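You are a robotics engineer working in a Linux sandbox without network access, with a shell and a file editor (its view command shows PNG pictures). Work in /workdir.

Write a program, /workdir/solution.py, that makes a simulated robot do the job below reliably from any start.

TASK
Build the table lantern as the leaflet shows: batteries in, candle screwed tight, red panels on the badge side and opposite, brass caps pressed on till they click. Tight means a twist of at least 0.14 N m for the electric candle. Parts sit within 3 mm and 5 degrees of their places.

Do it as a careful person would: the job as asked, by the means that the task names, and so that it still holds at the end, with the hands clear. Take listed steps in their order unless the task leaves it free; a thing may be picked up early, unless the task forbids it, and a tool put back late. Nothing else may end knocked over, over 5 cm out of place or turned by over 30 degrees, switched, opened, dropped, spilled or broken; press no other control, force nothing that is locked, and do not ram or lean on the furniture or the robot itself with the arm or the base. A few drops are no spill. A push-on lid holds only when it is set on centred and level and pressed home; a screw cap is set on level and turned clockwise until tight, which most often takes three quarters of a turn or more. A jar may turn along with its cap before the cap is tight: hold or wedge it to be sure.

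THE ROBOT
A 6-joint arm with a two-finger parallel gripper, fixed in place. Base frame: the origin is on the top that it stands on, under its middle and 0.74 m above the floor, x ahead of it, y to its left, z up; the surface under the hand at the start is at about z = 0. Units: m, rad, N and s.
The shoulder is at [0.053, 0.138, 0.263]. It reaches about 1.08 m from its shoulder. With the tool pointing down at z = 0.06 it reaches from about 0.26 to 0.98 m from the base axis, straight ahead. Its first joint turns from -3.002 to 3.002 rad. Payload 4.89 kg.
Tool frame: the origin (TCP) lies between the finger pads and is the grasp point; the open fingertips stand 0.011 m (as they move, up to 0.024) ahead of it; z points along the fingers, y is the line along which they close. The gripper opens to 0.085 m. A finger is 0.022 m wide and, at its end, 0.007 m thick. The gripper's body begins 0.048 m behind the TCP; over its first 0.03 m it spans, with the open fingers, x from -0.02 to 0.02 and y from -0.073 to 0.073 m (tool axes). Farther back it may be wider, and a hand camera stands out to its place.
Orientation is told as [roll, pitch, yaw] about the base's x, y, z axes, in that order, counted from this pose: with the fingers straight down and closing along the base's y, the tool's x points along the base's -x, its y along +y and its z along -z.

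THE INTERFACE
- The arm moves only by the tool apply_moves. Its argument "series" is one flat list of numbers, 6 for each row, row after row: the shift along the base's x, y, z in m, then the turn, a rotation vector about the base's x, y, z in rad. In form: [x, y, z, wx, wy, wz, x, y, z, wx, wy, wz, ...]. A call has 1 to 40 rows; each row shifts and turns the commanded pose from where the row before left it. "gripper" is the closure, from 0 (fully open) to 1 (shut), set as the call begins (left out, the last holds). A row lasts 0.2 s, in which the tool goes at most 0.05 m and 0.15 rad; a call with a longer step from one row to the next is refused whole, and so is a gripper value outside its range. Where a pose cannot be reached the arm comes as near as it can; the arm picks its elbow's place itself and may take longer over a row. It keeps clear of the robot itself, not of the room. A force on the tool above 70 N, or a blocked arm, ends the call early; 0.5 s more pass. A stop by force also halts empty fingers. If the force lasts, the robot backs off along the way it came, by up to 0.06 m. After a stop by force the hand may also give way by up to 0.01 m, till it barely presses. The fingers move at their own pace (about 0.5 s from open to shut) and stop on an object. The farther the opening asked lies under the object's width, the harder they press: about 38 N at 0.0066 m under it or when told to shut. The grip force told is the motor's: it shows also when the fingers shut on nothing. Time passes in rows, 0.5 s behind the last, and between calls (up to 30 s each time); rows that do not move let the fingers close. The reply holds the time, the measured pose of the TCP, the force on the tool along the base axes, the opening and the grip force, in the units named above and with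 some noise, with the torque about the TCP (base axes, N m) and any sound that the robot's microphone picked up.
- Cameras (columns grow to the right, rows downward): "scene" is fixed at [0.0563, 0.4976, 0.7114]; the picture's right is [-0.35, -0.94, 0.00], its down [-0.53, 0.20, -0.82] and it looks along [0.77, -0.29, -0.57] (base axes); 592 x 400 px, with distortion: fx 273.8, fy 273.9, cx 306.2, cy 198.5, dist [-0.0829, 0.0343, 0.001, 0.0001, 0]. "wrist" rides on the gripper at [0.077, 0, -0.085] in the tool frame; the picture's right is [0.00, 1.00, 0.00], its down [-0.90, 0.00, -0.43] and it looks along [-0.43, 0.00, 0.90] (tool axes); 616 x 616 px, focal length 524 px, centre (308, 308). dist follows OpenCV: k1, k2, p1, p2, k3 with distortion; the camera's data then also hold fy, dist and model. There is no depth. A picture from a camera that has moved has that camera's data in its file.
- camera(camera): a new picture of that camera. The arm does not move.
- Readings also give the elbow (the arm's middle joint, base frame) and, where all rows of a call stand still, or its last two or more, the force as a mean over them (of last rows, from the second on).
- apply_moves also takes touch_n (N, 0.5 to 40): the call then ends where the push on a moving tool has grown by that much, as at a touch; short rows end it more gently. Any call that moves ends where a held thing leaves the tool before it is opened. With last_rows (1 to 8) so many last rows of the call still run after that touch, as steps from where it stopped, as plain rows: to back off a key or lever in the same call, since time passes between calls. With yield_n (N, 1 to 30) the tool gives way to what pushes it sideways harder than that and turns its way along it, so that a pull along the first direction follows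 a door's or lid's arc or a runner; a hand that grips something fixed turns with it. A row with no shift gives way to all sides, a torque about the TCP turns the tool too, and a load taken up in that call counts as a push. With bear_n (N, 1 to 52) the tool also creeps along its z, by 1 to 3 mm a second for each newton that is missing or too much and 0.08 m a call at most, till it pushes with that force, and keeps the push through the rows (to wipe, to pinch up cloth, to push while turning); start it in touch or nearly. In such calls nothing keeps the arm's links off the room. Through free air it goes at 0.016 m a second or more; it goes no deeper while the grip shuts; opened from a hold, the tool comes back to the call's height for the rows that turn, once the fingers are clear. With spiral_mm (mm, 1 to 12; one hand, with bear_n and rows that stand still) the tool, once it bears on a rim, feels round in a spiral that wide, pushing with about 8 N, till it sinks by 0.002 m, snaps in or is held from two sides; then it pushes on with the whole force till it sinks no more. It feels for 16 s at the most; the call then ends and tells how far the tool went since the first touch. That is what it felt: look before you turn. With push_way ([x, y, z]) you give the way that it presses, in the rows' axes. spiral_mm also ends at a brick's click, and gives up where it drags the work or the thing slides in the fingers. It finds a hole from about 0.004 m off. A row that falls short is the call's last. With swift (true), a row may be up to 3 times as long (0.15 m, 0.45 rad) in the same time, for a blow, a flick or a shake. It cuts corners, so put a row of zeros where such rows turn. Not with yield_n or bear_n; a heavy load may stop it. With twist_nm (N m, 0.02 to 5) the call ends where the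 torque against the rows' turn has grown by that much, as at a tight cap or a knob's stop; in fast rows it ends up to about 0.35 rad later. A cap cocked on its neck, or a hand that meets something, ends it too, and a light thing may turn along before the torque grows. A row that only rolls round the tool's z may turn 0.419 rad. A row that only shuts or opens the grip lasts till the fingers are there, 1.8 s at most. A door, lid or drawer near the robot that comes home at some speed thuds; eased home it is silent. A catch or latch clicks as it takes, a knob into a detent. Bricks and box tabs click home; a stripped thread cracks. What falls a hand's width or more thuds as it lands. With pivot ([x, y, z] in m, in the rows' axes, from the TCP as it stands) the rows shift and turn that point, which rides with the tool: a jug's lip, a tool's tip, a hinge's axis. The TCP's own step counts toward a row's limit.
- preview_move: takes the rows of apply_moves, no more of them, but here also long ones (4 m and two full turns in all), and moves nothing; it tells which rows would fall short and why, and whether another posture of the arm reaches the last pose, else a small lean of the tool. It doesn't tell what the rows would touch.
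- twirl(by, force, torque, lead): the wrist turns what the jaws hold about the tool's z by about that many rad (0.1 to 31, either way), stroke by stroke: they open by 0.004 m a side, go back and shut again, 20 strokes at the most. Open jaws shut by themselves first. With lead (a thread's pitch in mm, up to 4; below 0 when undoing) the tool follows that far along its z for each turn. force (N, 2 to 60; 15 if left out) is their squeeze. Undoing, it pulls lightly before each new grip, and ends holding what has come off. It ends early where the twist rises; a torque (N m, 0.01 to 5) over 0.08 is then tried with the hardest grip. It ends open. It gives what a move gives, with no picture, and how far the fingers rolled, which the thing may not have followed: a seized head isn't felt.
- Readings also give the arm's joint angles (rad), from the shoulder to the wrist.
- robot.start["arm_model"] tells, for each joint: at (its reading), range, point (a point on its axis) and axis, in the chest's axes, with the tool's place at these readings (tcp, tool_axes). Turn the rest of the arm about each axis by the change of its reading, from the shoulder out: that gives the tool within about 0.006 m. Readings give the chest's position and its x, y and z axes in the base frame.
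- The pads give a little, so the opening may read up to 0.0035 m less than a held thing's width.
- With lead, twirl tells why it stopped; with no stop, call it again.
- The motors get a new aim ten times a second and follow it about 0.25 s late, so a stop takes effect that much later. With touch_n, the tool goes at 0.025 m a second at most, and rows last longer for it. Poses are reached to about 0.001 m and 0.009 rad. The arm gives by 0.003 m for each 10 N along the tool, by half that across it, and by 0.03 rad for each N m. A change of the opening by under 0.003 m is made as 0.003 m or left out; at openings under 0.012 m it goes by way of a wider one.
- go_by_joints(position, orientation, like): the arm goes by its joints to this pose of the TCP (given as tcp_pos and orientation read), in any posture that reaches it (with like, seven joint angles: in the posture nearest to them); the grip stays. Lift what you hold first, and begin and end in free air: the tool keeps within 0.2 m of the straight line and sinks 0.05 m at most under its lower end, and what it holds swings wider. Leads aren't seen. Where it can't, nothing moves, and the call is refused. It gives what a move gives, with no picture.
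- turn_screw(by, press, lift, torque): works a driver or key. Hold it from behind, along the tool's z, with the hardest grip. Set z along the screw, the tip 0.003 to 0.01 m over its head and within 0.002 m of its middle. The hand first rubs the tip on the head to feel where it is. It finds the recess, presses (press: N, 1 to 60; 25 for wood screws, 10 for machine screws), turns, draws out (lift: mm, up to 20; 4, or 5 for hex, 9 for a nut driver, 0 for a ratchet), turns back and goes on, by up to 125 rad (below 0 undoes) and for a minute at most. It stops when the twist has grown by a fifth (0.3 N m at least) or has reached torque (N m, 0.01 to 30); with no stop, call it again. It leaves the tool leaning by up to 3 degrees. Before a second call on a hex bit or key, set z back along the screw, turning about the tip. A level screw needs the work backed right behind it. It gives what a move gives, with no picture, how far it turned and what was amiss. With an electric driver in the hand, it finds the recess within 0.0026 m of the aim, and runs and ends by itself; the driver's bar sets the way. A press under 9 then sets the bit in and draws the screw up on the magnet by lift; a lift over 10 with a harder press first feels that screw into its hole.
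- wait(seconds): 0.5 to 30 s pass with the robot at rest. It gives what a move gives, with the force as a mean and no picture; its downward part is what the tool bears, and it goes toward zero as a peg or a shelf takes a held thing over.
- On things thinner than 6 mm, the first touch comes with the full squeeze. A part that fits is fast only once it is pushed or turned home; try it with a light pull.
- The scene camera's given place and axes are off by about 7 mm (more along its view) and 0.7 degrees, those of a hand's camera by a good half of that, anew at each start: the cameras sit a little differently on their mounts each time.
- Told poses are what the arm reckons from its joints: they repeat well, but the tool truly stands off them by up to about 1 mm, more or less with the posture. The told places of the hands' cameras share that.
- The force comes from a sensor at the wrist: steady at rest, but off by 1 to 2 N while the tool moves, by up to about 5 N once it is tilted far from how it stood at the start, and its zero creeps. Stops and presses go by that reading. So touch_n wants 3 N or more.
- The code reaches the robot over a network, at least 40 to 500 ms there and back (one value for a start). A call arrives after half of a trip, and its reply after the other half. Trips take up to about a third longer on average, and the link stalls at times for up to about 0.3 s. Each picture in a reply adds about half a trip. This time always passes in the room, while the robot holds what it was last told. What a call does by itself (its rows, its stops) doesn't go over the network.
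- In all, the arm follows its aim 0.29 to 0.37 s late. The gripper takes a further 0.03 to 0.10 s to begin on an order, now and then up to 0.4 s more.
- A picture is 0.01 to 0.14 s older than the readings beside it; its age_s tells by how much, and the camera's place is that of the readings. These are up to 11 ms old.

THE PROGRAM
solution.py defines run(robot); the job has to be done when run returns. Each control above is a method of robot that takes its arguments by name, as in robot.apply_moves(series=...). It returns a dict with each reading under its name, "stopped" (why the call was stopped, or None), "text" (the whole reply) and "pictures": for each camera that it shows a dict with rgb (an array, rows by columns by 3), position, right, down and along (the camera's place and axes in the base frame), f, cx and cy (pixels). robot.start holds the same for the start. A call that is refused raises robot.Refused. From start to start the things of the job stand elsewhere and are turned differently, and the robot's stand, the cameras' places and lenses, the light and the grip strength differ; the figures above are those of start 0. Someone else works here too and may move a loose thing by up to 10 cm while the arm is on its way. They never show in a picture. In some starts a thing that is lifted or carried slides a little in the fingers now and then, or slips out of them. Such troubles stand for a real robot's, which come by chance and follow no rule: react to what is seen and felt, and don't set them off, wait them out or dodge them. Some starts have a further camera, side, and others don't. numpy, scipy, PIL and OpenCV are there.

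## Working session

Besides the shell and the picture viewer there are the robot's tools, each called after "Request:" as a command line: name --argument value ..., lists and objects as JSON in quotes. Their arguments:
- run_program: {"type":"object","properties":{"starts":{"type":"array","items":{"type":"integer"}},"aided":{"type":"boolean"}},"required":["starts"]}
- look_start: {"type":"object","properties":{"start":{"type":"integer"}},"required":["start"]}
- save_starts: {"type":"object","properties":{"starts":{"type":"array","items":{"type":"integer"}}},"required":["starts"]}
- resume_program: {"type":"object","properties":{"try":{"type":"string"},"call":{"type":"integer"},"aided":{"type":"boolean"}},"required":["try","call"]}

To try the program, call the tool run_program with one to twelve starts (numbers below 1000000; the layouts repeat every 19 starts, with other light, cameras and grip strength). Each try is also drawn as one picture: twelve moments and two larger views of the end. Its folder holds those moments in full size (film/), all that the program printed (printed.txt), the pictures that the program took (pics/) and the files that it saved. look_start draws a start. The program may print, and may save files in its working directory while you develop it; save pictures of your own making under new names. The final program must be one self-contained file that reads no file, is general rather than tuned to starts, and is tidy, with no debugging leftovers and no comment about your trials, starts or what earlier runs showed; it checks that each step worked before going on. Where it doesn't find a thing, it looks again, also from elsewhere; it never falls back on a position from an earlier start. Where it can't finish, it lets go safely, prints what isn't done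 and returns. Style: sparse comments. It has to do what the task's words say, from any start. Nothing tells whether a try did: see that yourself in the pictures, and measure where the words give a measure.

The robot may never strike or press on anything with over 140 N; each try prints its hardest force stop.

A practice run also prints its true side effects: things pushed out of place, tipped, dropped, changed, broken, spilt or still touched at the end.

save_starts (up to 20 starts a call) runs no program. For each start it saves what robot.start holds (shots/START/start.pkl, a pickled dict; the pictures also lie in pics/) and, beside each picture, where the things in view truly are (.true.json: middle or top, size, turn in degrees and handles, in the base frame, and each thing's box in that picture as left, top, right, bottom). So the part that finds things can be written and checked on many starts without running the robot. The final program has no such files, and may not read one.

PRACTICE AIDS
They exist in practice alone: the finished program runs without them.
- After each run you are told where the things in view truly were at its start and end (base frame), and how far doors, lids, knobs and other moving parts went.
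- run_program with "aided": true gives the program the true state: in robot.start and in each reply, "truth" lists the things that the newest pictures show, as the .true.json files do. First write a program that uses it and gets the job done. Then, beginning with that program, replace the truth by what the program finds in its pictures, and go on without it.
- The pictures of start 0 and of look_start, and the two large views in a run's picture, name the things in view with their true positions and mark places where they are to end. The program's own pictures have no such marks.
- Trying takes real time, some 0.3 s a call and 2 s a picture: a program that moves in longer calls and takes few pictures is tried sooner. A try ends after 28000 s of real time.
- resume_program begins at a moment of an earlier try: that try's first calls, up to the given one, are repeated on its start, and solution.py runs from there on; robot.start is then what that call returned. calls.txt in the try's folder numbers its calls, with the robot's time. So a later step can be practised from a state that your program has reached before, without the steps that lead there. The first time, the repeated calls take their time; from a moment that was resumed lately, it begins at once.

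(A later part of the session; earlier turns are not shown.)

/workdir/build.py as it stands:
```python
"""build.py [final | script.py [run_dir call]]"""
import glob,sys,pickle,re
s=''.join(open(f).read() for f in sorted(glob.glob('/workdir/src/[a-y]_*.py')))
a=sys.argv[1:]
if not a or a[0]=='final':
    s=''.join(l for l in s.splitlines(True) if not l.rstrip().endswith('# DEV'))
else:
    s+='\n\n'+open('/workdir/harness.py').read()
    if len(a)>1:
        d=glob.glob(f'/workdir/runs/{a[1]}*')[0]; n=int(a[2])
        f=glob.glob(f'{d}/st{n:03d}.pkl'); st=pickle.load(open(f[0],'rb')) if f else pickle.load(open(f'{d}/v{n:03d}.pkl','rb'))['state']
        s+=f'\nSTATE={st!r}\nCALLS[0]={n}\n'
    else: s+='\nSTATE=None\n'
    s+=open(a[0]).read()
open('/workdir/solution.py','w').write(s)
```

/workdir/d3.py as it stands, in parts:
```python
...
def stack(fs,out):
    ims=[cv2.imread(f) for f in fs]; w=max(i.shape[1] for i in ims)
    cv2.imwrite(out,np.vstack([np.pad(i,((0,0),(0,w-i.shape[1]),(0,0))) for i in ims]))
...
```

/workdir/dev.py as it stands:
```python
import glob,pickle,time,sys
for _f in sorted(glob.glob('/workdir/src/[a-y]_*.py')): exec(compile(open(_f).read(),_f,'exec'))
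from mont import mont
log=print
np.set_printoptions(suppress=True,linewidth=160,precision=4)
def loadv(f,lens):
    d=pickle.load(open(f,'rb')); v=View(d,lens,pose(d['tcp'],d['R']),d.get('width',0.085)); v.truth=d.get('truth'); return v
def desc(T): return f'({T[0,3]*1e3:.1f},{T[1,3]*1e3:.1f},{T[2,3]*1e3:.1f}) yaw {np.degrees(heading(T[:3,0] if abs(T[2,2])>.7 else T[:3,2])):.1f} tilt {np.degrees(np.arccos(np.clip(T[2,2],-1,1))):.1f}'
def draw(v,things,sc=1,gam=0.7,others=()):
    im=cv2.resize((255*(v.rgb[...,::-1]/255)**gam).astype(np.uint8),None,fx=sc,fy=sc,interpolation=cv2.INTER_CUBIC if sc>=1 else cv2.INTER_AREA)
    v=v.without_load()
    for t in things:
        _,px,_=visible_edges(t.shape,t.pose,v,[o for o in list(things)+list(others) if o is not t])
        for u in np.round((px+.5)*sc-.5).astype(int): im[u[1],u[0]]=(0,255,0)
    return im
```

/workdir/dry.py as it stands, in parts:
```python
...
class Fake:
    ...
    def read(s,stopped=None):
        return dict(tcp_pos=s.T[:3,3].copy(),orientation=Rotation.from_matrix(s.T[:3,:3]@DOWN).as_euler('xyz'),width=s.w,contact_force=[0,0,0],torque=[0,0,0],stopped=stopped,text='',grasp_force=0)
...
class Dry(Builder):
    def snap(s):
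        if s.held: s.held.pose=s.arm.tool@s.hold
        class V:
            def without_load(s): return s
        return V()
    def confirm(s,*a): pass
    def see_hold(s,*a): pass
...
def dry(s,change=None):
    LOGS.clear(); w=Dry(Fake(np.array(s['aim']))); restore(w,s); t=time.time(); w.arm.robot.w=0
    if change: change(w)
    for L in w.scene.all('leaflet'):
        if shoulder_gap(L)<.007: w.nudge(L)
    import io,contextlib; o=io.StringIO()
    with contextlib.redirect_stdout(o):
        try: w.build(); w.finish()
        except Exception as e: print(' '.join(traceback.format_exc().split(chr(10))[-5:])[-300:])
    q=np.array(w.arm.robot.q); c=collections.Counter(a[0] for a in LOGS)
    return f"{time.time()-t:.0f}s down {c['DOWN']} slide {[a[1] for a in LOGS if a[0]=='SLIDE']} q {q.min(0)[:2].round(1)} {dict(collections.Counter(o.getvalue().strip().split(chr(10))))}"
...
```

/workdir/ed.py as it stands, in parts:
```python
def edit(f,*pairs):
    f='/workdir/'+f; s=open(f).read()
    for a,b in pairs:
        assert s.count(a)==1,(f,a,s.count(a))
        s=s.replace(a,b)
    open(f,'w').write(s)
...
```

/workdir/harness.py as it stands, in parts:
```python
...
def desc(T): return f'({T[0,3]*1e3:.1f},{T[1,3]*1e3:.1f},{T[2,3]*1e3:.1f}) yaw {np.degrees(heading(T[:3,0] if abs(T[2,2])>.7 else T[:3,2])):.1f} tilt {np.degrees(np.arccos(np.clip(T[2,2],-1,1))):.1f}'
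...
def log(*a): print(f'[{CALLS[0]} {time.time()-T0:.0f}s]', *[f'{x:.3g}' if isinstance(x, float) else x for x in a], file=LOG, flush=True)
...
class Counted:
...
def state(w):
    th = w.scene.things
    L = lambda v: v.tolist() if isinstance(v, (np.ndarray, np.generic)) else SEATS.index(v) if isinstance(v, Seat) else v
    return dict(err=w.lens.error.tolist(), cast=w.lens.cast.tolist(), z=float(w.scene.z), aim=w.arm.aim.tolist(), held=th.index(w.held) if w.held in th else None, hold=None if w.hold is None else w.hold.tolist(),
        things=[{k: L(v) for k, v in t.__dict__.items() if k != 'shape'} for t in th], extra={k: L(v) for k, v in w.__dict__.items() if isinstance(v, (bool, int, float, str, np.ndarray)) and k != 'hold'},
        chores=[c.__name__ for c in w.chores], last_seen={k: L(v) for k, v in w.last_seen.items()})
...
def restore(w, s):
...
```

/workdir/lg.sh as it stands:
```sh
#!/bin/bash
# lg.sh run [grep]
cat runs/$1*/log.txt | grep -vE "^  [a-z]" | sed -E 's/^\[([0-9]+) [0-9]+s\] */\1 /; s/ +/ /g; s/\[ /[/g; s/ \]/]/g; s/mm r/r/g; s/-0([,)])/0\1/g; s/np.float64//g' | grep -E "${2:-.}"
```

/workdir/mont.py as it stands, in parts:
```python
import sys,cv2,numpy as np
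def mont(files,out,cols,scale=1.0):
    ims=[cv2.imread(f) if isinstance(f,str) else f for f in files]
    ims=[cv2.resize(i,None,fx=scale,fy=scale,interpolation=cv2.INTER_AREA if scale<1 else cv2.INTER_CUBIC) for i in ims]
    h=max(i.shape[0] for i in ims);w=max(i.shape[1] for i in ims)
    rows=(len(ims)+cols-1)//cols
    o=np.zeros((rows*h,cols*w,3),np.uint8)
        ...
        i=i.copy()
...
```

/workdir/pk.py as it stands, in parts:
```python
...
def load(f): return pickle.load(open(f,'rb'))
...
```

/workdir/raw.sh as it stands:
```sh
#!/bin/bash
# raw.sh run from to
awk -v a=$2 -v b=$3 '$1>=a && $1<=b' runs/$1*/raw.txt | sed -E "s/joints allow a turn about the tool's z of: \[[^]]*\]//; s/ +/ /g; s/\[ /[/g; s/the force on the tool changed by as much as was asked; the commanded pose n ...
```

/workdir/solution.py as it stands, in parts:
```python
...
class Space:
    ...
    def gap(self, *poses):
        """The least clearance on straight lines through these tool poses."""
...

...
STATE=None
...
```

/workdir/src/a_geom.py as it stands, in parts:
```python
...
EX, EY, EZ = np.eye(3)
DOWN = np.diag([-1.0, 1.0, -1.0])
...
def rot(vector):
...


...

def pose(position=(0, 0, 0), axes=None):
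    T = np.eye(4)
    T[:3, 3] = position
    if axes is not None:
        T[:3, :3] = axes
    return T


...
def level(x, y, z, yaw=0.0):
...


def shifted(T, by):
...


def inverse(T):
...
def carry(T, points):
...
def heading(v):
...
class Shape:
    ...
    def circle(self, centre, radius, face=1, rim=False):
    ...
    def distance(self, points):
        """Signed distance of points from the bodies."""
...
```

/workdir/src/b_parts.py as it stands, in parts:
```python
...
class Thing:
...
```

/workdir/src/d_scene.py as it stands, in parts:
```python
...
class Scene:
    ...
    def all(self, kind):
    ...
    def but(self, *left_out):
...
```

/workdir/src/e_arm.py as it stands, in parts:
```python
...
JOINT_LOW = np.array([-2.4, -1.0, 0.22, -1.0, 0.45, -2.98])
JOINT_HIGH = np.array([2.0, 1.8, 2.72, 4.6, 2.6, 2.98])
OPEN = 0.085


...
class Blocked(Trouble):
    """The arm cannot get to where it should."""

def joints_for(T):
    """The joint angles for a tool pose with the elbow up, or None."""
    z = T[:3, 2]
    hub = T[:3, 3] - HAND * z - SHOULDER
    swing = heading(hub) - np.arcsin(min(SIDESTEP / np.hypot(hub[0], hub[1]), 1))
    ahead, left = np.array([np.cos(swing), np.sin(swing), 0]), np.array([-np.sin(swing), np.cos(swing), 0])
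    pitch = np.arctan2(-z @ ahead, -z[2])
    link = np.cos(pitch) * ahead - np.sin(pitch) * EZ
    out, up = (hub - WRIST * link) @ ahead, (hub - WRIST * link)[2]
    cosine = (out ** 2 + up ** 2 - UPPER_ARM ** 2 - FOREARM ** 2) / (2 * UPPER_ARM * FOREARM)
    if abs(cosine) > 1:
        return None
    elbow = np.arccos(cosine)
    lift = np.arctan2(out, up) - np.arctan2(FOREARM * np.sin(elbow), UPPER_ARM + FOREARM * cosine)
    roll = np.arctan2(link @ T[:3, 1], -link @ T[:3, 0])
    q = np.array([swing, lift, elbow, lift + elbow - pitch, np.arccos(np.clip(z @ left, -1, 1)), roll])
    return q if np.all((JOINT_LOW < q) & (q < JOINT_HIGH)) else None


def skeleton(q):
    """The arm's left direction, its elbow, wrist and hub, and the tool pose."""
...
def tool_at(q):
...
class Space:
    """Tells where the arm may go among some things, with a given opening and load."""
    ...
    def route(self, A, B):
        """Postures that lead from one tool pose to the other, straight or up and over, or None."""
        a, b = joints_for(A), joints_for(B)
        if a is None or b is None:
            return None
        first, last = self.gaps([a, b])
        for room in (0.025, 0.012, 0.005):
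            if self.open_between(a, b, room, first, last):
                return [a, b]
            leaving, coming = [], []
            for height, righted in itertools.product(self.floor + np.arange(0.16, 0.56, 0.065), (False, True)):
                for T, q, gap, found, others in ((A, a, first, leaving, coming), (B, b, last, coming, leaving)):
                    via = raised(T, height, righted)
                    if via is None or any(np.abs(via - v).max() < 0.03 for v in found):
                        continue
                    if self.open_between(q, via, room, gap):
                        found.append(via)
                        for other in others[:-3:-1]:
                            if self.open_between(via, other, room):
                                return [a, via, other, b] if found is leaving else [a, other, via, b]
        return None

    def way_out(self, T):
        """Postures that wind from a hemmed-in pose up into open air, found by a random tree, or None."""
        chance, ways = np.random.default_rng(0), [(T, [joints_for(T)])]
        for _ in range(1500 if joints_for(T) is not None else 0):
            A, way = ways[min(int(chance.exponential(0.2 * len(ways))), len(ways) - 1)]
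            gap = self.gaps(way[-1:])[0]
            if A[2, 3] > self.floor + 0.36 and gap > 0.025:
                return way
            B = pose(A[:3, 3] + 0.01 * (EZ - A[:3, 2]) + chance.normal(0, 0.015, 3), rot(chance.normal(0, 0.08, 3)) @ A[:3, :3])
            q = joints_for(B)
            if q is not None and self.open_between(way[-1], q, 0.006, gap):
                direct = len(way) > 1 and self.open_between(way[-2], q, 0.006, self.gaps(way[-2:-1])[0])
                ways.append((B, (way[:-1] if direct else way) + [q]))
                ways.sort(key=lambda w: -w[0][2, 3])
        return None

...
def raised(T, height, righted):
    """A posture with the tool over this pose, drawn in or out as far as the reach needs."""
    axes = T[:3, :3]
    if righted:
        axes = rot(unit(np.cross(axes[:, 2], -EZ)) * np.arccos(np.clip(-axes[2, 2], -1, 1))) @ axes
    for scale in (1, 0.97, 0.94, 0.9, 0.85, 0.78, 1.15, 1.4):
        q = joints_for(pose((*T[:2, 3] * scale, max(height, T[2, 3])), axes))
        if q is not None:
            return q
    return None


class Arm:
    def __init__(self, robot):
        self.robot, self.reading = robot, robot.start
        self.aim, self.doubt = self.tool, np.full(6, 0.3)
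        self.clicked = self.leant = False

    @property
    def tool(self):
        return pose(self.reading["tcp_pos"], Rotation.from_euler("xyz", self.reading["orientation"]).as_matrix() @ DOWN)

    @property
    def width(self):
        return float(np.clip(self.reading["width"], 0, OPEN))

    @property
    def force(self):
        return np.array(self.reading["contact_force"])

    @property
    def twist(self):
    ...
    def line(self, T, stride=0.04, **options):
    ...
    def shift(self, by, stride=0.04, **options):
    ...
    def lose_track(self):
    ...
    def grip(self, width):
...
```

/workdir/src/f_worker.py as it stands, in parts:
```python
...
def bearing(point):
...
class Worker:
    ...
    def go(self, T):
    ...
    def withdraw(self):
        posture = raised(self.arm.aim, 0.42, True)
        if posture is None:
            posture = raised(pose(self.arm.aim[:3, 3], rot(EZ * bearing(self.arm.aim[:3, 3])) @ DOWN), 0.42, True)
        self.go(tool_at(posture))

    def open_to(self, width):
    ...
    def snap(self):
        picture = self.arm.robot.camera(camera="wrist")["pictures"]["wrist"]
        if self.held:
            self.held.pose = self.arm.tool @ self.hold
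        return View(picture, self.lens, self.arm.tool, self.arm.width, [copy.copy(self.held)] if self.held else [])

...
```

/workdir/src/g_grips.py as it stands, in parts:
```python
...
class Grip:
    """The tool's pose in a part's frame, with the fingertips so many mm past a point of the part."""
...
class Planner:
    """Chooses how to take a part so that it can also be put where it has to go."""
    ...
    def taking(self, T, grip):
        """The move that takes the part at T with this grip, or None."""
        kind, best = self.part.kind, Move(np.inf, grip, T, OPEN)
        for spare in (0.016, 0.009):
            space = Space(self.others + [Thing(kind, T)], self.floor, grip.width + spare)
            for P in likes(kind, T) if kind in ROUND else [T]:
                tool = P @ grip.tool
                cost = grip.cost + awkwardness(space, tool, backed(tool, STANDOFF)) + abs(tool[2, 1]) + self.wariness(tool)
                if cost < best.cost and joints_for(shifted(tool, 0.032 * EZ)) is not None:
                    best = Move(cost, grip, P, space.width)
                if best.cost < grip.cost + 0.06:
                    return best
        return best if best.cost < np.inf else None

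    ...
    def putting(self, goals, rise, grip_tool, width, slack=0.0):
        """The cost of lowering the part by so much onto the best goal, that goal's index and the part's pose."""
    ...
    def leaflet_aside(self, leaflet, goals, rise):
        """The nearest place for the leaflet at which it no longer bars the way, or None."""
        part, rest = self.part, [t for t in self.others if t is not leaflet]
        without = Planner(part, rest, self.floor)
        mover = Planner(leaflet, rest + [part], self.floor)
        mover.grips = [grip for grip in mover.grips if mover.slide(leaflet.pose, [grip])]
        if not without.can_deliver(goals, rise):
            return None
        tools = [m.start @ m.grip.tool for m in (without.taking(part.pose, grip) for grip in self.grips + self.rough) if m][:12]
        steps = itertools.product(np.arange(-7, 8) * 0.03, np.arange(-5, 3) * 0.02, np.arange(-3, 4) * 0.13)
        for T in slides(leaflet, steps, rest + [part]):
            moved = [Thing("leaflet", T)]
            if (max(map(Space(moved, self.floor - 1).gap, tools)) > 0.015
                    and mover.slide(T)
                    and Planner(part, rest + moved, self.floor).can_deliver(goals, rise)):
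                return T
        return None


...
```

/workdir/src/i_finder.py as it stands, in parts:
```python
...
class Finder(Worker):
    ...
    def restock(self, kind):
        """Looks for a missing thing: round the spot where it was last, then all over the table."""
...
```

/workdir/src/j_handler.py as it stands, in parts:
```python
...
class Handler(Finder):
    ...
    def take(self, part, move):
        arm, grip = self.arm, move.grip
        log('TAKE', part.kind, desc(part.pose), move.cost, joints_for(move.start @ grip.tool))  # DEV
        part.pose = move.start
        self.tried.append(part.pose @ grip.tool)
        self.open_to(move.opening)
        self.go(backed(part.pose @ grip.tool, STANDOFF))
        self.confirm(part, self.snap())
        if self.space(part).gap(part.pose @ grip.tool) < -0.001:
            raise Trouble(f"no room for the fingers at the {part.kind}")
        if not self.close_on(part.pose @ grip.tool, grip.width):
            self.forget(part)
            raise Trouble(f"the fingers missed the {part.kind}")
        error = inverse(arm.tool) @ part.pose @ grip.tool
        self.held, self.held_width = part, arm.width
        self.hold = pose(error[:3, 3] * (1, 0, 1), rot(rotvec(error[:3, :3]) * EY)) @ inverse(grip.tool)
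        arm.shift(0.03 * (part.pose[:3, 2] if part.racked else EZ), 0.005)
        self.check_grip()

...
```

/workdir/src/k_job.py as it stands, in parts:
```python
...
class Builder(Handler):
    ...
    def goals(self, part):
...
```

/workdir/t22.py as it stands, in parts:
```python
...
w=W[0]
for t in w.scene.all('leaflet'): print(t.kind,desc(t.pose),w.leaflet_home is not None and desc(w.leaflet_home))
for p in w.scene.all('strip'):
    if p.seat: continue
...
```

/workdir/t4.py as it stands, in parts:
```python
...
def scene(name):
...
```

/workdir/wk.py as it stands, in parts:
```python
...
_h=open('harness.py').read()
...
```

View /workdir/v/a.png

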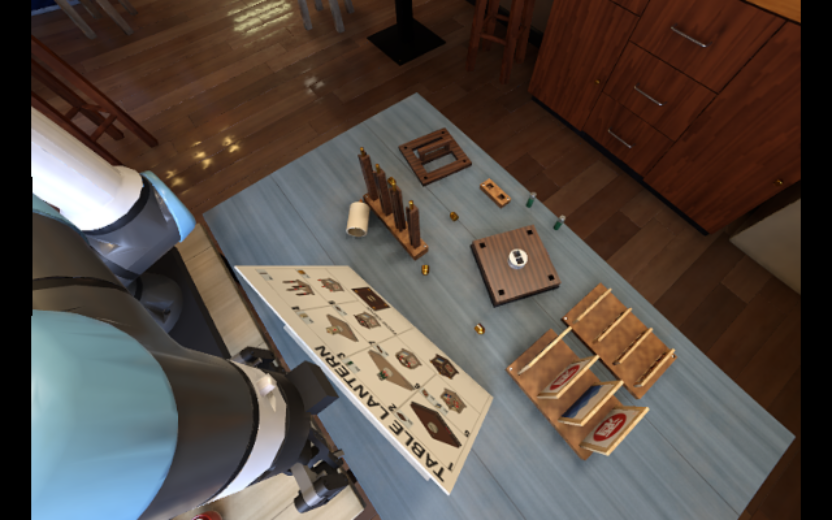

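```bash
cd /workdir && python3 - <<'E'
from ed import *
edit('src/g_grips.py',("""        steps = itertools.product(np.arange(-7, 8) * 0.03, np.arange(-5, 3) * 0.02, np.arange(-3, 4) * 0.13)
""","""        span = np.concatenate([carry(inverse(leaflet.pose) @ t.pose, t.shape.cloud)[:, 0] for t in rest])
        along = [x for x in np.arange(-11, 12) * 0.03 if span.min() + 0.08 < x < span.max() - 0.08]
        steps = itertools.product(along, np.arange(-5, 3) * 0.02, np.arange(-4, 5) * 0.13)
"""),
("joints_for(shifted(tool, 0.032 * EZ)) is not None","joints_for(shifted(tool, 0.032 * Thing(kind, P).way_up)) is not None"))
edit('src/b_parts.py',('''    @property
    def centre(self):''','''    @property
    def way_up(self):
        return self.pose[:3, 2] if self.racked else EZ

    @property
    def centre(self):'''))
edit('src/j_handler.py',("arm.shift(0.03 * (part.pose[:3, 2] if part.racked else EZ), 0.005)","arm.shift(0.03 * part.way_up, 0.005)"))
edit('src/e_arm.py',('''def joints_for(T):
    """The joint angles for a tool pose with the elbow up, or None."""''','''def joints_for(T, leeway=0.0):
    """The joint angles for a tool pose with the elbow up, or None."""'''),
("np.all((JOINT_LOW < q) & (q < JOINT_HIGH))","np.all((JOINT_LOW - leeway < q) & (q < JOINT_HIGH + leeway))"),
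("a, b = joints_for(A), joints_for(B)","a, b = joints_for(A, LEEWAY), joints_for(B, LEEWAY / 3)"),
("""        chance, ways = np.random.default_rng(0), [(T, [joints_for(T)])]
        for _ in range(1500 if joints_for(T) is not None else 0):""","""        chance, ways = np.random.default_rng(0), [(T, [joints_for(T, LEEWAY)])]
        for _ in range(1500 if joints_for(T, LEEWAY) is not None else 0):"""),
("OPEN = 0.085\n","LEEWAY, OPEN = 0.2, 0.085\n"))
edit('src/f_worker.py',('''        posture = raised(self.arm.aim, 0.42, True)
        if posture is None:
            posture = raised(pose(self.arm.aim[:3, 3], rot(EZ * bearing(self.arm.aim[:3, 3])) @ DOWN), 0.42, True)
        self.go(tool_at(posture))
''','''        spot = self.arm.aim[:3, 3]
        for T in (self.arm.aim, pose(spot, rot(EZ * bearing(spot)) @ DOWN)):
            if raised(T, 0.42, True) is not None:
                return self.go(tool_at(raised(T, 0.42, True)))
        raise Blocked("no free way up")
'''))
edit('src/e_arm.py',("(1, 0.97, 0.94, 0.9, 0.85, 0.78, 1.15, 1.4)","(1, 0.97, 0.94, 0.9, 0.85, 0.78, 0.7, 1.15, 1.4)"))
edit('dry.py',("    def confirm(s,*a): pass","    def restock(s,k): raise SystemExit('restock '+k)\n    def confirm(s,*a): pass"),("except Exception as e:","except SystemExit as e: print(e)\n        except Exception as e:"))
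E
export OMP_NUM_THREADS=1 OPENBLAS_NUM_THREADS=1; echo 025_start44 025_start45 | V=1 xargs -n1 -P2 timeout 200 python3 dry.py 2>&1 | grep -vE "^[0-9]+ (PUT|PRESS|TAKE)" | cut -c1-300 | uniq -f1; ./lg.sh 026_start47 "leaflet" | cut -c1-300; grep -n "  leaflet" runs/026_start47/log.txt
```

```text
4 DOWN (661.0,-215.2,28.9) yaw 30.0 tilt 90.0
7 SLIDE leaflet (477.7,-342.5,20.3) yaw 99.7 tilt 0.0 (477.7,-342.5,20.3) yaw 107.2 tilt 0.0
11 DOWN (522.5,-350.0,44.3) yaw 0.0 tilt 90.0
28 SLIDE leaflet (462.7,-368.2,19.9) yaw 92.0 tilt 0.0 (533.1,-95.6,19.9) yaw 114.4 tilt 0.0
28 SLIDE leaflet (533.1,-95.6,19.9) yaw 114.4 tilt 0.0 (462.7,-368.2,19.9) yaw 92.0 tilt 0.0
31 SETBACK no strip can be reached
36 DOWN (524.8,-401.0,28.9) yaw -60.0 tilt 90.0
39 DOWN (681.0,-55.2,28.9) yaw 30.0 tilt 90.0
025_start45 40s down 3 slide ['leaflet', 'leaflet'] q [-1.7 -0.5] {'the lantern is built': 1}
44 SETBACK no strip can be reached
17 early leaflet ['(879.5,-21.8,0.0) yaw 90.3 tilt 0.0']
188 SLIDE leaflet (460.0,-162.9,20.0) yaw 96.4 tilt 0.0 (479.8,-160.7,20.0) yaw 89.0 tilt 0.0
189 SLIDE leaflet (460.0,-162.9,20.0) yaw 96.4 tilt 0.0 (479.8,-160.7,20.0) yaw 89.0 tilt 0.0
190 SLIDE leaflet (460.0,-162.9,20.0) yaw 96.4 tilt 0.0 (479.8,-160.7,20.0) yaw 89.0 tilt 0.0
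191 SLIDE leaflet (460.0,-162.9,20.0) yaw 96.4 tilt 0.0 (479.8,-160.7,20.0) yaw 89.0 tilt 0.0
24:  leaflet (460.0,-163.0,19.9) yaw 96.4 tilt 0.0
60:  leaflet (460.0,-162.9,20.0) yaw 96.4 tilt 0.0
```

```bash
cd /workdir && export OMP_NUM_THREADS=1 OPENBLAS_NUM_THREADS=1; python3 - <<'E'
s=open('t22.py').read()
s=s[:s.index("for p in w.scene.all('strip')")]+'''
from wk import _h
exec(_h[_h.index('def state'):_h.index('def save')])
pickle.dump(state(w),open('s44.pkl','wb'))
'''
exec(s)
E
cat > t25.py <<'E'
from dry import *
s=pickle.load(open('s44.pkl','rb')); w=Dry(Fake(np.array(s['aim']))); restore(w,s)
L=w.scene.all('leaflet')[0]; p=[p for p in w.scene.all('strip') if not p.seat][0]
rest=w.scene.but(L,p); wo=Planner(p,rest,w.scene.z)
for t in rest:
    if not t.seat: print(t.kind,desc(t.pose))
tools=[m.start@m.grip.tool for m in (wo.taking(p.pose,g) for g in wo.grips) if m]
for T in tools[::2]: print([x.round(3) for x in skeleton(joints_for(T))[:4]])
points = np.concatenate([carry(t.pose, t.shape.cloud) for t in rest])
for yaw in np.arange(-6,7,2)*.13:
    print('yaw',round(yaw,2))
    for y in (-.1,-.04,0,.04):
        print(f'{y:5}',' '.join(('%4d'%(1e3*max(map(Space([Thing('leaflet',T)],-1).gap,tools[::2])))+('*' if L.shape.distance(carry(inverse(T),points)).min()<.008 else ' ')) for T in [L.pose@level(x,y,0,yaw) for x in np.arange(-5,6)*.06]))
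E
python3 t25.py
```

```text
leaflet (477.7,-342.5,20.3) yaw 107.2 tilt 0.0 (477.7,-342.5,20.3) yaw 99.7 tilt 0.0
base (737.1,-371.6,20.3) yaw 68.3 tilt 0.0
post rack (590.4,-114.4,20.3) yaw 90.1 tilt 0.0
panel rack (631.8,-630.3,20.3) yaw 90.1 tilt 0.0
strip rack (796.5,-628.8,20.3) yaw 90.1 tilt 0.0
frame (798.5,-7.0,20.3) yaw 169.9 tilt 0.0
holder (840.6,-198.9,20.3) yaw 90.0 tilt 0.0
cap (713.4,-196.0,29.3) yaw 81.9 tilt 90.0
cap (580.5,-422.3,29.3) yaw -88.8 tilt 90.0
cap (657.7,1.1,29.3) yaw -89.7 tilt 90.0
[array([0.876, 0.482, 0.   ]), array([ 0.264, -0.371,  0.299]), array([ 0.443, -0.697,  0.176]), array([ 0.603, -0.709,  0.225])]
[array([0.861, 0.508, 0.   ]), array([ 0.275, -0.364,  0.31 ]), array([ 0.47 , -0.695,  0.233]), array([ 0.633, -0.708,  0.267])]
[array([0.885, 0.466, 0.   ]), array([ 0.256, -0.372,  0.324]), array([ 0.425, -0.694,  0.177]), array([ 0.585, -0.709,  0.225])]
yaw -0.78
 -0.1  -63*  -52*  -38*  -29*  -16*  -28*  -37*  -43*  -51*  -58   -60 
-0.04  -55*  -50*  -44*  -45*  -44*  -37*  -43*  -51*  -58   -61   -73 
    0  -49*  -51*  -50*  -47   -44*  -42*  -48   -55   -63   -60   -73 
 0.04  -45*  -43*  -42   -41   -38   -47   -53   -59   -68   -61   -71 
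yaw -0.52
 -0.1  -51*  -65*  -49*  -22*  -10*  -21*  -32*  -38*  -44   -51   -58 
-0.04  -59*  -54*  -48*  -51   -48*  -50   -43   -48   -56   -63   -68 
    0  -54*  -45*  -46   -49   -46   -44   -50   -58   -63   -64   -68 
 0.04  -48   -44   -47   -47   -45   -52   -58   -62   -66   -72   -70 
yaw -0.26
 -0.1  -58*  -49*  -55*  -35*  -11*  -20*  -28   -32   -37   -42   -47 
-0.04  -58*  -60*  -54*  -50   -42   -41   -45   -50   -55   -59   -63 
    0  -53   -49   -49   -48   -58   -53   -58   -63   -68   -71   -72 
 0.04  -46   -50   -46   -45   -43   -46   -58   -68   -69   -70   -72 
yaw 0.0
 -0.1  -48*  -48*  -48*  -48*  -39*  -26*  -26*  -26   -26   -26   -23 
-0.04  -66*  -66*  -66*  -59*  -42*  -53*  -60   -60   -60   -60   -60 
    0  -56*  -56*  -56*  -54*  -44   -35   -43   -47   -61   -73   -75 
 0.04  -22   -31   -42   -45   -45   -45   -45   -45   -37   -50   -68 
yaw 0.26
 -0.1  -48*  -49*  -55*  -41*  -37*  -48*  -50*  -49*  -40   -28*  -20*
-0.04  -62*  -51*  -49*  -59*  -43*  -30*  -30*  -40   -48   -61   -74 
    0  -61*  -57*  -59*  -59*  -42*  -30*  -29   -31   -28   -34   -55 
 0.04  -28*  -44*  -53*  -61*  -46   -37   -28   -31   -29   -31   -30 
yaw 0.52
 -0.1  -57*  -54*  -61*  -17*  -30*  -31*  -39*  -51*  -63*  -70*  -61*
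-0.04  -63*  -54*  -50*  -57*  -37*  -29*  -30*  -30*  -42   -53   -65*
    0  -58*  -64*  -56*  -55*  -50*  -29*  -30*  -31   -31   -40   -52 
 0.04  -29*  -53*  -63*  -56*  -51*  -40*  -30   -31   -31   -31   -38 
yaw 0.78
 -0.1  -58*  -67*  -51*  -23*   -1*  -28*  -31*  -38*  -48*  -58*  -65*
-0.04  -63*  -58*  -62*  -45*  -40*  -31*  -29*  -31*  -38   -48*  -58*
    0  -49*  -64*  -58*  -55*  -46*  -33*  -29*  -31*  -32   -42*  -53*
 0.04  -24*  -61*  -59*  -54*  -50*  -45*  -29*  -31   -30   -35   -46 
```

```bash
cd /workdir && export OMP_NUM_THREADS=1 OPENBLAS_NUM_THREADS=1; cat > t26.py <<'E'
from dry import *
s=pickle.load(open('s44.pkl','rb')); w=Dry(Fake(np.array(s['aim']))); restore(w,s)
L=w.scene.all('leaflet')[0]; p=[p for p in w.scene.all('strip') if not p.seat][0]
rest=w.scene.but(L,p); wo=Planner(p,rest,w.scene.z)
points = np.concatenate([carry(t.pose, t.shape.cloud) for t in rest])
places=[T for T in [L.pose@level(x,y,0,yaw) for x in np.arange(-5,6)*.04 for y in (-.08,-.04,0,.04) for yaw in np.arange(-3,4)*.13] if L.shape.distance(carry(inverse(T),points)).min()>.008]
for aside in (18,32,44):
  for t in (-.6,-.85,-1.0,-1.15,.6,.85,1.0,1.15):
    g=Grip((aside,0,30),np.zeros(3),t,5,8,0); T=p.pose@g.tool; q=joints_for(T)
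    if q is None: continue
    m=wo.taking(p.pose,g)
    print(aside,t,q.round(2),m and round(m.cost,2),round(Space([L],-1).gap(T),3),round(max(Space([Thing('leaflet',P)],-1).gap(T) for P in places),3), wo.putting(*w.goals(p),g.tool,g.width)[0])
E
python3 t26.py; ./lg.sh 025_start38 | sed -n '/TAKE strip/,$p' | head -5; ./raw.sh 025_start38 255 261 | cut -c1-200
```

```text
18 0.6 [-1.04  1.46  0.31  2.12  1.07  2.19] 0.18 -0.049 -0.032 0.19918600499855355
18 0.85 [-1.09  1.43  0.53  2.46  0.85  2.24] 0.02 -0.035 -0.028 0.44065182586817914
18 1.0 [-1.11  1.47  0.54  2.63  0.72  2.31] 0.02 -0.05 -0.038 inf
18 1.15 [-1.13  1.57  0.46  2.8   0.61  2.42] 0.14 -0.066 -0.037 inf
32 0.6 [-1.05  1.4   0.43  2.17  1.07  2.17] 0.06 -0.049 -0.019 inf
32 0.85 [-1.1   1.39  0.61  2.49  0.84  2.22] 0.02 -0.027 -0.013 inf
32 1.0 [-1.12  1.44  0.62  2.66  0.72  2.29] 0.02 -0.039 -0.027 inf
32 1.15 [-1.15  1.53  0.55  2.83  0.6   2.4 ] 0.12 -0.06 -0.031 inf
44 0.6 [-1.06  1.36  0.51  2.21  1.06  2.16] 0.02 -0.051 -0.003 inf
44 0.85 [-1.11  1.36  0.67  2.51  0.84  2.21] 0.02 -0.025 -0.0 inf
44 1.0 [-1.14  1.41  0.68  2.68  0.71  2.27] 0.02 -0.039 -0.016 inf
44 1.15 [-1.16  1.5   0.61  2.85  0.59  2.38] 0.13 -0.054 -0.024 inf
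255 TAKE strip (494.0,-136.0,3.8) yaw 135.0 tilt 0.4 0.00781 [-0.61 0.42 2.3 2.73 1.56 0.18]
258 confirm d(-0.1,0.6,0.0)r(3,0,0) 0.909 106
260 gripped 0.0049 d(-1.5,0.4,-0.2)r(-3,5,-6) [0. -0.5 0.6] 40.1
261 PUT 12 [-0.05 0.25 1.98 2.22 1.57 0.73]
264 hold d(-0.4,0.2,-0.1)r(0,-9,0) 0.856 97 | slid d(-0.4,0.2,-0.1)r(0,-10,0) 0.856 97
255 4 [7.98 7.09 48.88 -3.3 3.2 2.17] {} t 675.5 [507.5 120.5 200.6] [0.0,0.204,0.794] F [-0.2,-0.5,-0.2] M [0.11,-0.01,0.02] w 0.0128 0.1| 
256 2 [0. 0. 0. ] {'gripper': 0.7529411764705882} t 677.1 [507.5 120.5 200.5] [0.0,0.204,0.794] F [0.1,-0.3,0.1] M [0.1,0.03,0.0] w 0.0209 0.1| mean force: [-0.03,-0.47,-0.25] 
257 22 [-13.24 -257. -85.65 20.38 -230.32 -1573.6 ] {} t 682.6 [494.5 -137.2 114.7] [0.007,0.005,-0.78] F [0.8,-0.2,0.4] M [0.07,0.13,0.04] w 0.0209 0.0| 
259 15 [0.09 -0.03 -64.85 -2.5 2.32 -0.39] {'touch_n': 6} t 687.0 [494.9 -137.3 50.3] [0.007,0.005,-0.78] F [0.5,0.0,0.7] M [0.04,0.08,0.05] w 0.0209 0.1| 
260 2 [0. 0. 0. ] {'gripper': 1.0} t 688.6 [494.9 -137.4 50.2] [0.007,0.005,-0.78] F [0.0,-0.5,0.6] M [0.09,0.06,0.03] w 0.0049 40.1| mean force: [0.07,-0.35,0.68] 
261 6 [-0.1 -0.09 30. ] {} t 690.8 [494.4 -137.2 80.5] [0.007,0.005,-0.78] F [0.5,-0.5,-0.4] M [0.12,0.09,0.03] w 0.0049 40.1| 
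```

```bash
cd /workdir && cat > x5.py <<'E'
def run(robot):
    w = Builder(Counted(robot)); restore(w, STATE); a = w.arm; a.lose_track()
    w.snap()
    log(a.shift(np.array([0.02, 0.02, 0]), 0.002, touch_n=10), a.force)
    w.snap()
    log(a.line(pose(a.aim[:3, 3] + (0.01, -0.01, 0), rot(EZ * -0.15) @ a.aim[:3, :3]), 0.002, touch_n=10), a.force, a.reading['torque'])
    a.grip(0.021); w.snap()
    a.shift(0.065 * EZ); w.snap()
    a.shift(0.1 * EZ); w.snap()
E
python3 - <<'E'
import pickle
s=pickle.load(open('/workdir/runs/025_start38/v258.pkl','rb')); print(s['state'].keys()); pickle.dump(s,open('/workdir/runs/025_start38/v260.pkl','wb'))
E
python3 build.py x5.py 025_start38 260
```

```text
dict_keys(['err', 'cast', 'z', 'aim', 'held', 'hold', 'things', 'extra', 'chores', 'last_seen'])
```

Request:
resume_program --try "025_start38" --call 260 --aided true

```text
start 38: the program ran to its end; ended at 699 s after 10 calls; force stops 0; side effects: none; picture: runs/028_start38/film.png
truly, at the start (base frame, m): lantern base middle [0.537, 0.071, 0.028], turned 45.0 degrees; lantern battery middle [0.58, -0.055, 0.025], turned 46.0 degrees; lantern battery middle [0.49, 0.206, 0.025], turned -169.0 degrees; grooved post middle [0.596, 0.256, 0.102], turned 45.0 degrees; grooved post middle [0.635, 0.295, 0.102], turned 135.0 degrees; grooved post middle [0.674, 0.334, 0.102], turned 45.0 degrees; grooved post middle [0.712, 0.373, 0.102], turned -45.0 degrees; red paper panel middle [0.258, -0.138, 0.06], turned 135.0 degrees; lattice strip middle [0.377, -0.253, 0.023], turned 135.0 degrees; blue paper panel middle [0.297, -0.099, 0.06], turned 135.0 degrees; lattice strip middle [0.415, -0.214, 0.023], turned 135.0 degrees; red paper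 panel middle [0.336, -0.06, 0.06], turned 135.0 degrees; lattice strip middle [0.454, -0.175, 0.023], turned 135.0 degrees; blue paper panel middle [0.378, -0.018, 0.06], turned 135.0 degrees; lattice strip middle [0.493, -0.136, 0.023], turned 135.0 degrees; lantern top frame middle [0.852, 0.232, 0.025], turned -147.0 degrees
truly, at the end (base frame, m): lantern base middle [0.537, 0.07, 0.028], turned 45.0 degrees; lantern battery middle [0.543, 0.076, 0.061], turned 90.0 degrees; lantern battery middle [0.532, 0.065, 0.06], turned 58.0 degrees; grooved post middle [0.455, 0.07, 0.111], turned -45.0 degrees; grooved post middle [0.537, -0.012, 0.111], turned 45.0 degrees; grooved post middle [0.536, 0.152, 0.111], turned -134.0 degrees; grooved post middle [0.619, 0.071, 0.111], turned 136.0 degrees; red paper panel middle [0.496, 0.111, 0.091], turned -135.0 degrees; lattice strip middle [0.377, -0.253, 0.023], turned 135.0 degrees; blue paper panel middle [0.497, 0.028, 0.091], turned -45.0 degrees; lattice strip middle [0.415, -0.214, 0.023], turned 135.0 degrees; red paper panel middle [0.578, 0.029, 0.091], turned 46.0 degrees; lattice strip middle [0.454, -0.175, 0.023], turned 135.0 degrees; blue paper panel middle [0.578, 0.111, 0.091], turned 135.0 degrees; lattice strip middle [0.494, -0.137, 0.023], turned 134.0 degrees; lantern top frame middle [0.852, 0.232, 0.025], turned -147.0 degrees
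```

```bash
cd /workdir && ./raw.sh 028_start38 260 275 | cut -c1-260; grep -il "rack" runs/*/printed.txt | head
```

```text
262 15 [20. 20. 0. ] {'touch_n': 10} t 690.8 [495.2 -136.9 50.3] [-0.002,0.004,-0.785] F [-1.4,-1.5,0.8] M [0.11,0.16,0.02] w 0.0049 40.5 stopped in row 4: TOUCH 
264 10 [10. -10. 0. 0. 0. -150.] {'touch_n': 10} t 693.0 [495.7 -138.6 50.4] [-0.003,0.007,-0.805] F [-0.6,-0.9,0.6] M [0.05,0.11,0.23] w 0.0052 39.9 stopped in row 5: TOUCH 
265 2 [0. 0. 0. ] {'gripper': 0.7529411764705882} t 694.6 [495.7 -138.6 50.3] [-0.003,0.007,-0.805] F [0.4,-0.1,0.7] M [0.07,0.05,0.03] w 0.0209 0.1| mean force: [0.21,-0.2,0.52] 
267 2 [0. 0. 65. ] {} t 696.3 [495.4 -138.4 115.4] [-0.002,0.007,-0.805] F [0.5,-0.2,0.2] M [0.08,0.07,0.02] w 0.0209 0.1| 
269 3 [0. 0. 100. ] {} t 698.4 [495.4 -138.1 215.8] [-0.002,0.005,-0.805] F [0.3,-0.3,-0.2] M [0.07,0.05,0.02] w 0.0209 0.1| 
runs/026_start47/printed.txt
```

```bash
cd /workdir && cat > x5.py <<'E'
def run(robot):
    w = Builder(Counted(robot)); restore(w, STATE); a = w.arm; a.lose_track()
    a.grip(0.021); a.shift(0.05 * EZ); a.grip(0)
    a.shift(np.array([0.03, 0.03, 0])); a.shift(-0.072 * EZ, 0.005, touch_n=5)
    log(a.shift(np.array([-0.025, -0.025, 0]), 0.002, touch_n=35), a.force)
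    a.shift(0.1 * EZ)
E
python3 build.py x5.py 025_start38 260
```

```text
(no output)
```

Request:
resume_program --try "025_start38" --call 260

```text
start 38: the program ran to its end; ended at 703 s after 7 calls; force stops 0; side effects: none; picture: runs/029_start38/film.png
truly, at the start (base frame, m): lantern base middle [0.537, 0.071, 0.028], turned 45.0 degrees; lantern battery middle [0.58, -0.055, 0.025], turned 46.0 degrees; lantern battery middle [0.49, 0.206, 0.025], turned -169.0 degrees; grooved post middle [0.596, 0.256, 0.102], turned 45.0 degrees; grooved post middle [0.635, 0.295, 0.102], turned 135.0 degrees; grooved post middle [0.674, 0.334, 0.102], turned 45.0 degrees; grooved post middle [0.712, 0.373, 0.102], turned -45.0 degrees; red paper panel middle [0.258, -0.138, 0.06], turned 135.0 degrees; lattice strip middle [0.377, -0.253, 0.023], turned 135.0 degrees; blue paper panel middle [0.297, -0.099, 0.06], turned 135.0 degrees; lattice strip middle [0.415, -0.214, 0.023], turned 135.0 degrees; red paper panel middle [0.336, -0.06, 0.06], turned 135.0 degrees; lattice strip middle [0.454, -0.175, 0.023], turned 135.0 degrees; blue paper panel middle [0.378, -0.018, 0.06], turned 135.0 degrees; lattice strip middle [0.493, -0.136, 0.023], turned 135.0 degrees; lantern top frame middle [0.852, 0.232, 0.025], turned -147.0 degrees
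truly, at the end (base frame, m): lantern base middle [0.537, 0.07, 0.028], turned 45.0 degrees; grooved post middle [0.455, 0.07, 0.111], turned -45.0 degrees; grooved post middle [0.537, -0.012, 0.111], turned 45.0 degrees; grooved post middle [0.536, 0.152, 0.111], turned -134.0 degrees; grooved post middle [0.619, 0.071, 0.111], turned 136.0 degrees; lattice strip middle [0.377, -0.253, 0.023], turned 135.0 degrees; blue paper panel middle [0.497, 0.028, 0.091], turned -45.0 degrees; lattice strip middle [0.415, -0.214, 0.023], turned 135.0 degrees; red paper panel middle [0.578, 0.029, 0.091], turned 46.0 degrees; lattice strip middle [0.454, -0.175, 0.023], turned 135.0 degrees; blue paper panel middle [0.578, 0.111, 0.091], turned 135.0 degrees; lattice strip middle [0.494, -0.136, 0.023], turned 135.0 degrees; lantern top frame middle [0.852, 0.232, 0.025], turned -147.0 degrees; lantern leaflet middle [0.385, 0.279, 0.133], turned 64.0 degrees
```

```bash
cd /workdir && ./raw.sh 029_start38 264 275 | cut -c1-260
```

```text
264 2 [30. 30. 0. ] {} t 694.4 [524.7 -107. 100.5] [0.005,0.005,-0.78] F [-0.1,-0.5,0.0] M [0.12,-0.02,0.04] w 0.0 34.7| 
265 15 [0. 0. -72. ] {'touch_n': 5} t 698.3 [524.8 -107.4 28.4] [0.007,0.005,-0.78] F [-0.2,-0.4,0.7] M [0.11,-0.01,0.05] w 0.0 34.3| 
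266 18 [-25. -25. 0. ] {'touch_n': 35} t 701.4 [518.8 -113.4 28.5] [0.023,0.004,-0.782] F [2.8,1.7,0.1] M [0.1,0.07,0.05] w 0.0 34.3 stopped in row 11: TOUCH 
267 3 [0. 0. 100. ] {} t 702.9 [518.5 -113.1 128.4] [0.007,0.002,-0.782] F [0.0,-0.2,-0.6] M [0.07,0.0,0.02] w 0.0 34.9| 
```

```bash
cd /workdir && ls shots | tr '\n' ' '; cat > t27.py <<'E'
from dev import *
ims=[]
for n in (0,1,2,4,6,7,9,12):
    s=pickle.load(open(f'shots/{n}/start.pkl','rb')); c=s['pictures']['scene']
    X,Y=np.meshgrid(np.arange(1.2,0,-.004),np.arange(.7,-1.2,-.004),indexing='ij')
    P=np.stack([X,Y,0*X+(.02 if n else 0)],-1)-c['position']; R=np.array([c['right'],c['down'],c['along']])
    Q=(P@R.T).reshape(-1,3); K=np.array([[c['f'],0,c['cx']],[0,c.get('fy',c['f']),c['cy']],[0,0,1]])
    uv=cv2.projectPoints(Q,np.zeros(3),np.zeros(3),K,np.array(c.get('dist',np.zeros(5)),float))[0].reshape(*X.shape,2).astype(np.float32)
    im=cv2.remap(np.ascontiguousarray(c['rgb'][...,::-1]),uv[...,0],uv[...,1],1); im=(255*(im/255)**.7).astype(np.uint8)
    for x in np.arange(.2,1.2,.2):
        for y in np.arange(-1,.7,.2): cv2.circle(im,(int((.7-y)/.004),int((1.2-x)/.004)),2 if abs(y)>.01 else 3,(0,255,255),-1)
    cv2.putText(im,str(n),(4,16),0,.6,(0,255,255),2); ims.append(im)
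mont(ims,'v/a.png',3,1)
E
python3 t27.py
```

```text
0 1 10 11 12 13 14 15 16 17 18 19 2 3 4 5 6 7 8 9 
```

View /workdir/v/a.png

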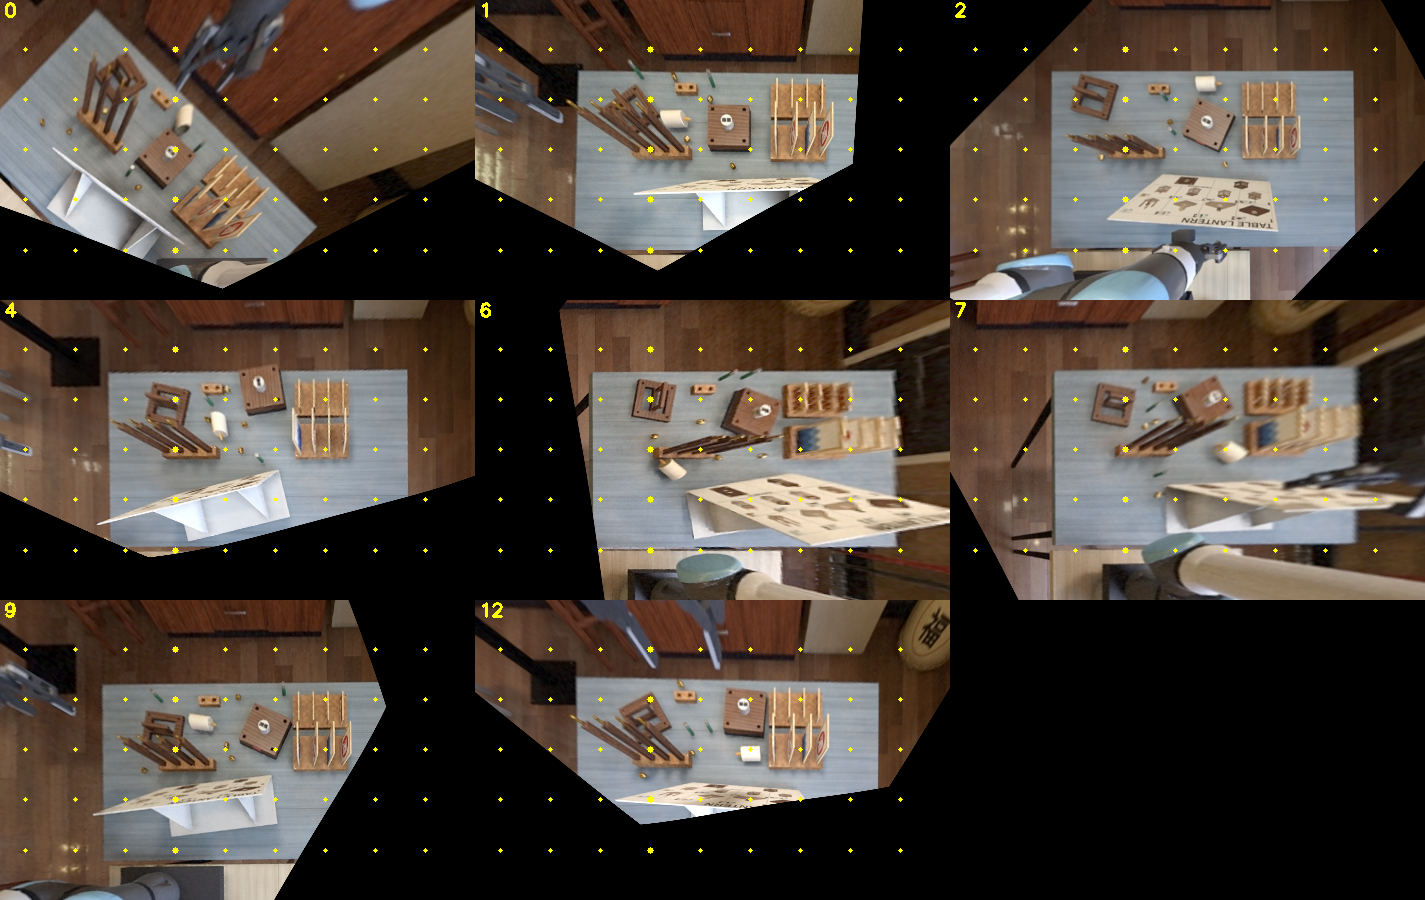

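```bash
cd /workdir && cat > t28.py <<'E'
from dev import *
for d in sorted(glob.glob('runs/02[4-6]*')) if len(sys.argv)<2 else sum([glob.glob('runs/'+a+'*') for a in sys.argv[1:]],[]):
    last=None
    for f in sorted(glob.glob(d+'/v*.pkl')):
        v=pickle.load(open(f,'rb')); tr=v['truth']
        if not tr: continue
        tr=tr['things'] if isinstance(tr,dict) else tr
        T=[t for t in tr if 'leaf' in t['name']]; L=[np.array(t['pose']) for t in v['state']['things'] if t['kind']=='leaflet']
        if T and L:
            c=carry(L[0],np.array([0,.0875,.133])); t=T[0]; key=(tuple(np.round(t['centre'],3)),tuple(c.round(3)))
            if key!=last: print(d[5:],f[-7:-4],desc(L[0])[:32],'err',((t['centre']-c)@L[0][:3,:3]*1e3).round(0)[:2],round((t['turn']-np.degrees(heading(L[0][:3,0]))+90)%180-90,1) if 'turn' in t else t)
            last=key
E
python3 t28.py; ./lg.sh 026_start52 "slid \(|SLIDE"; ./lg.sh 026_start56 "slid \(|SLIDE"
```

```text
314 SLIDE leaflet (484.6,-328.2,20.1) yaw 96.7 tilt 0.0 (462.4,-481.8,20.1) yaw 111.6 tilt 0.0
320 slid (460.5,-481.9,20.1) yaw 111.6 tilt 0.0 [-0.7 0.5 -0.6]
335 SLIDE leaflet (460.5,-481.9,20.1) yaw 111.6 tilt 0.0 (484.6,-328.2,20.1) yaw 96.7 tilt 0.0
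341 slid (486.7,-330.1,20.1) yaw 97.1 tilt 0.0 [-1.1 -0.3 -0.4]
126 SLIDE leaflet (476.4,-260.0,19.2) yaw 86.2 tilt 0.0 (456.4,-258.7,19.2) yaw 93.6 tilt 0.0
131 slid (455.6,-258.3,19.2) yaw 93.3 tilt 0.0 [-0.8 0.9 0.]
313 SLIDE leaflet (455.6,-258.3,19.2) yaw 93.3 tilt 0.0 (420.8,-350.5,19.2) yaw 100.7 tilt 0.0
318 slid (418.3,-348.9,19.2) yaw 100.9 tilt 0.0 [-0.4 2.6 0.6]
359 SLIDE leaflet (418.3,-348.9,19.2) yaw 100.9 tilt 0.0 (476.4,-260.0,19.2) yaw 86.2 tilt 0.0
364 slid (477.5,-262.2,19.2) yaw 86.4 tilt 0.0 [-0.7 0.6 0.3]
```

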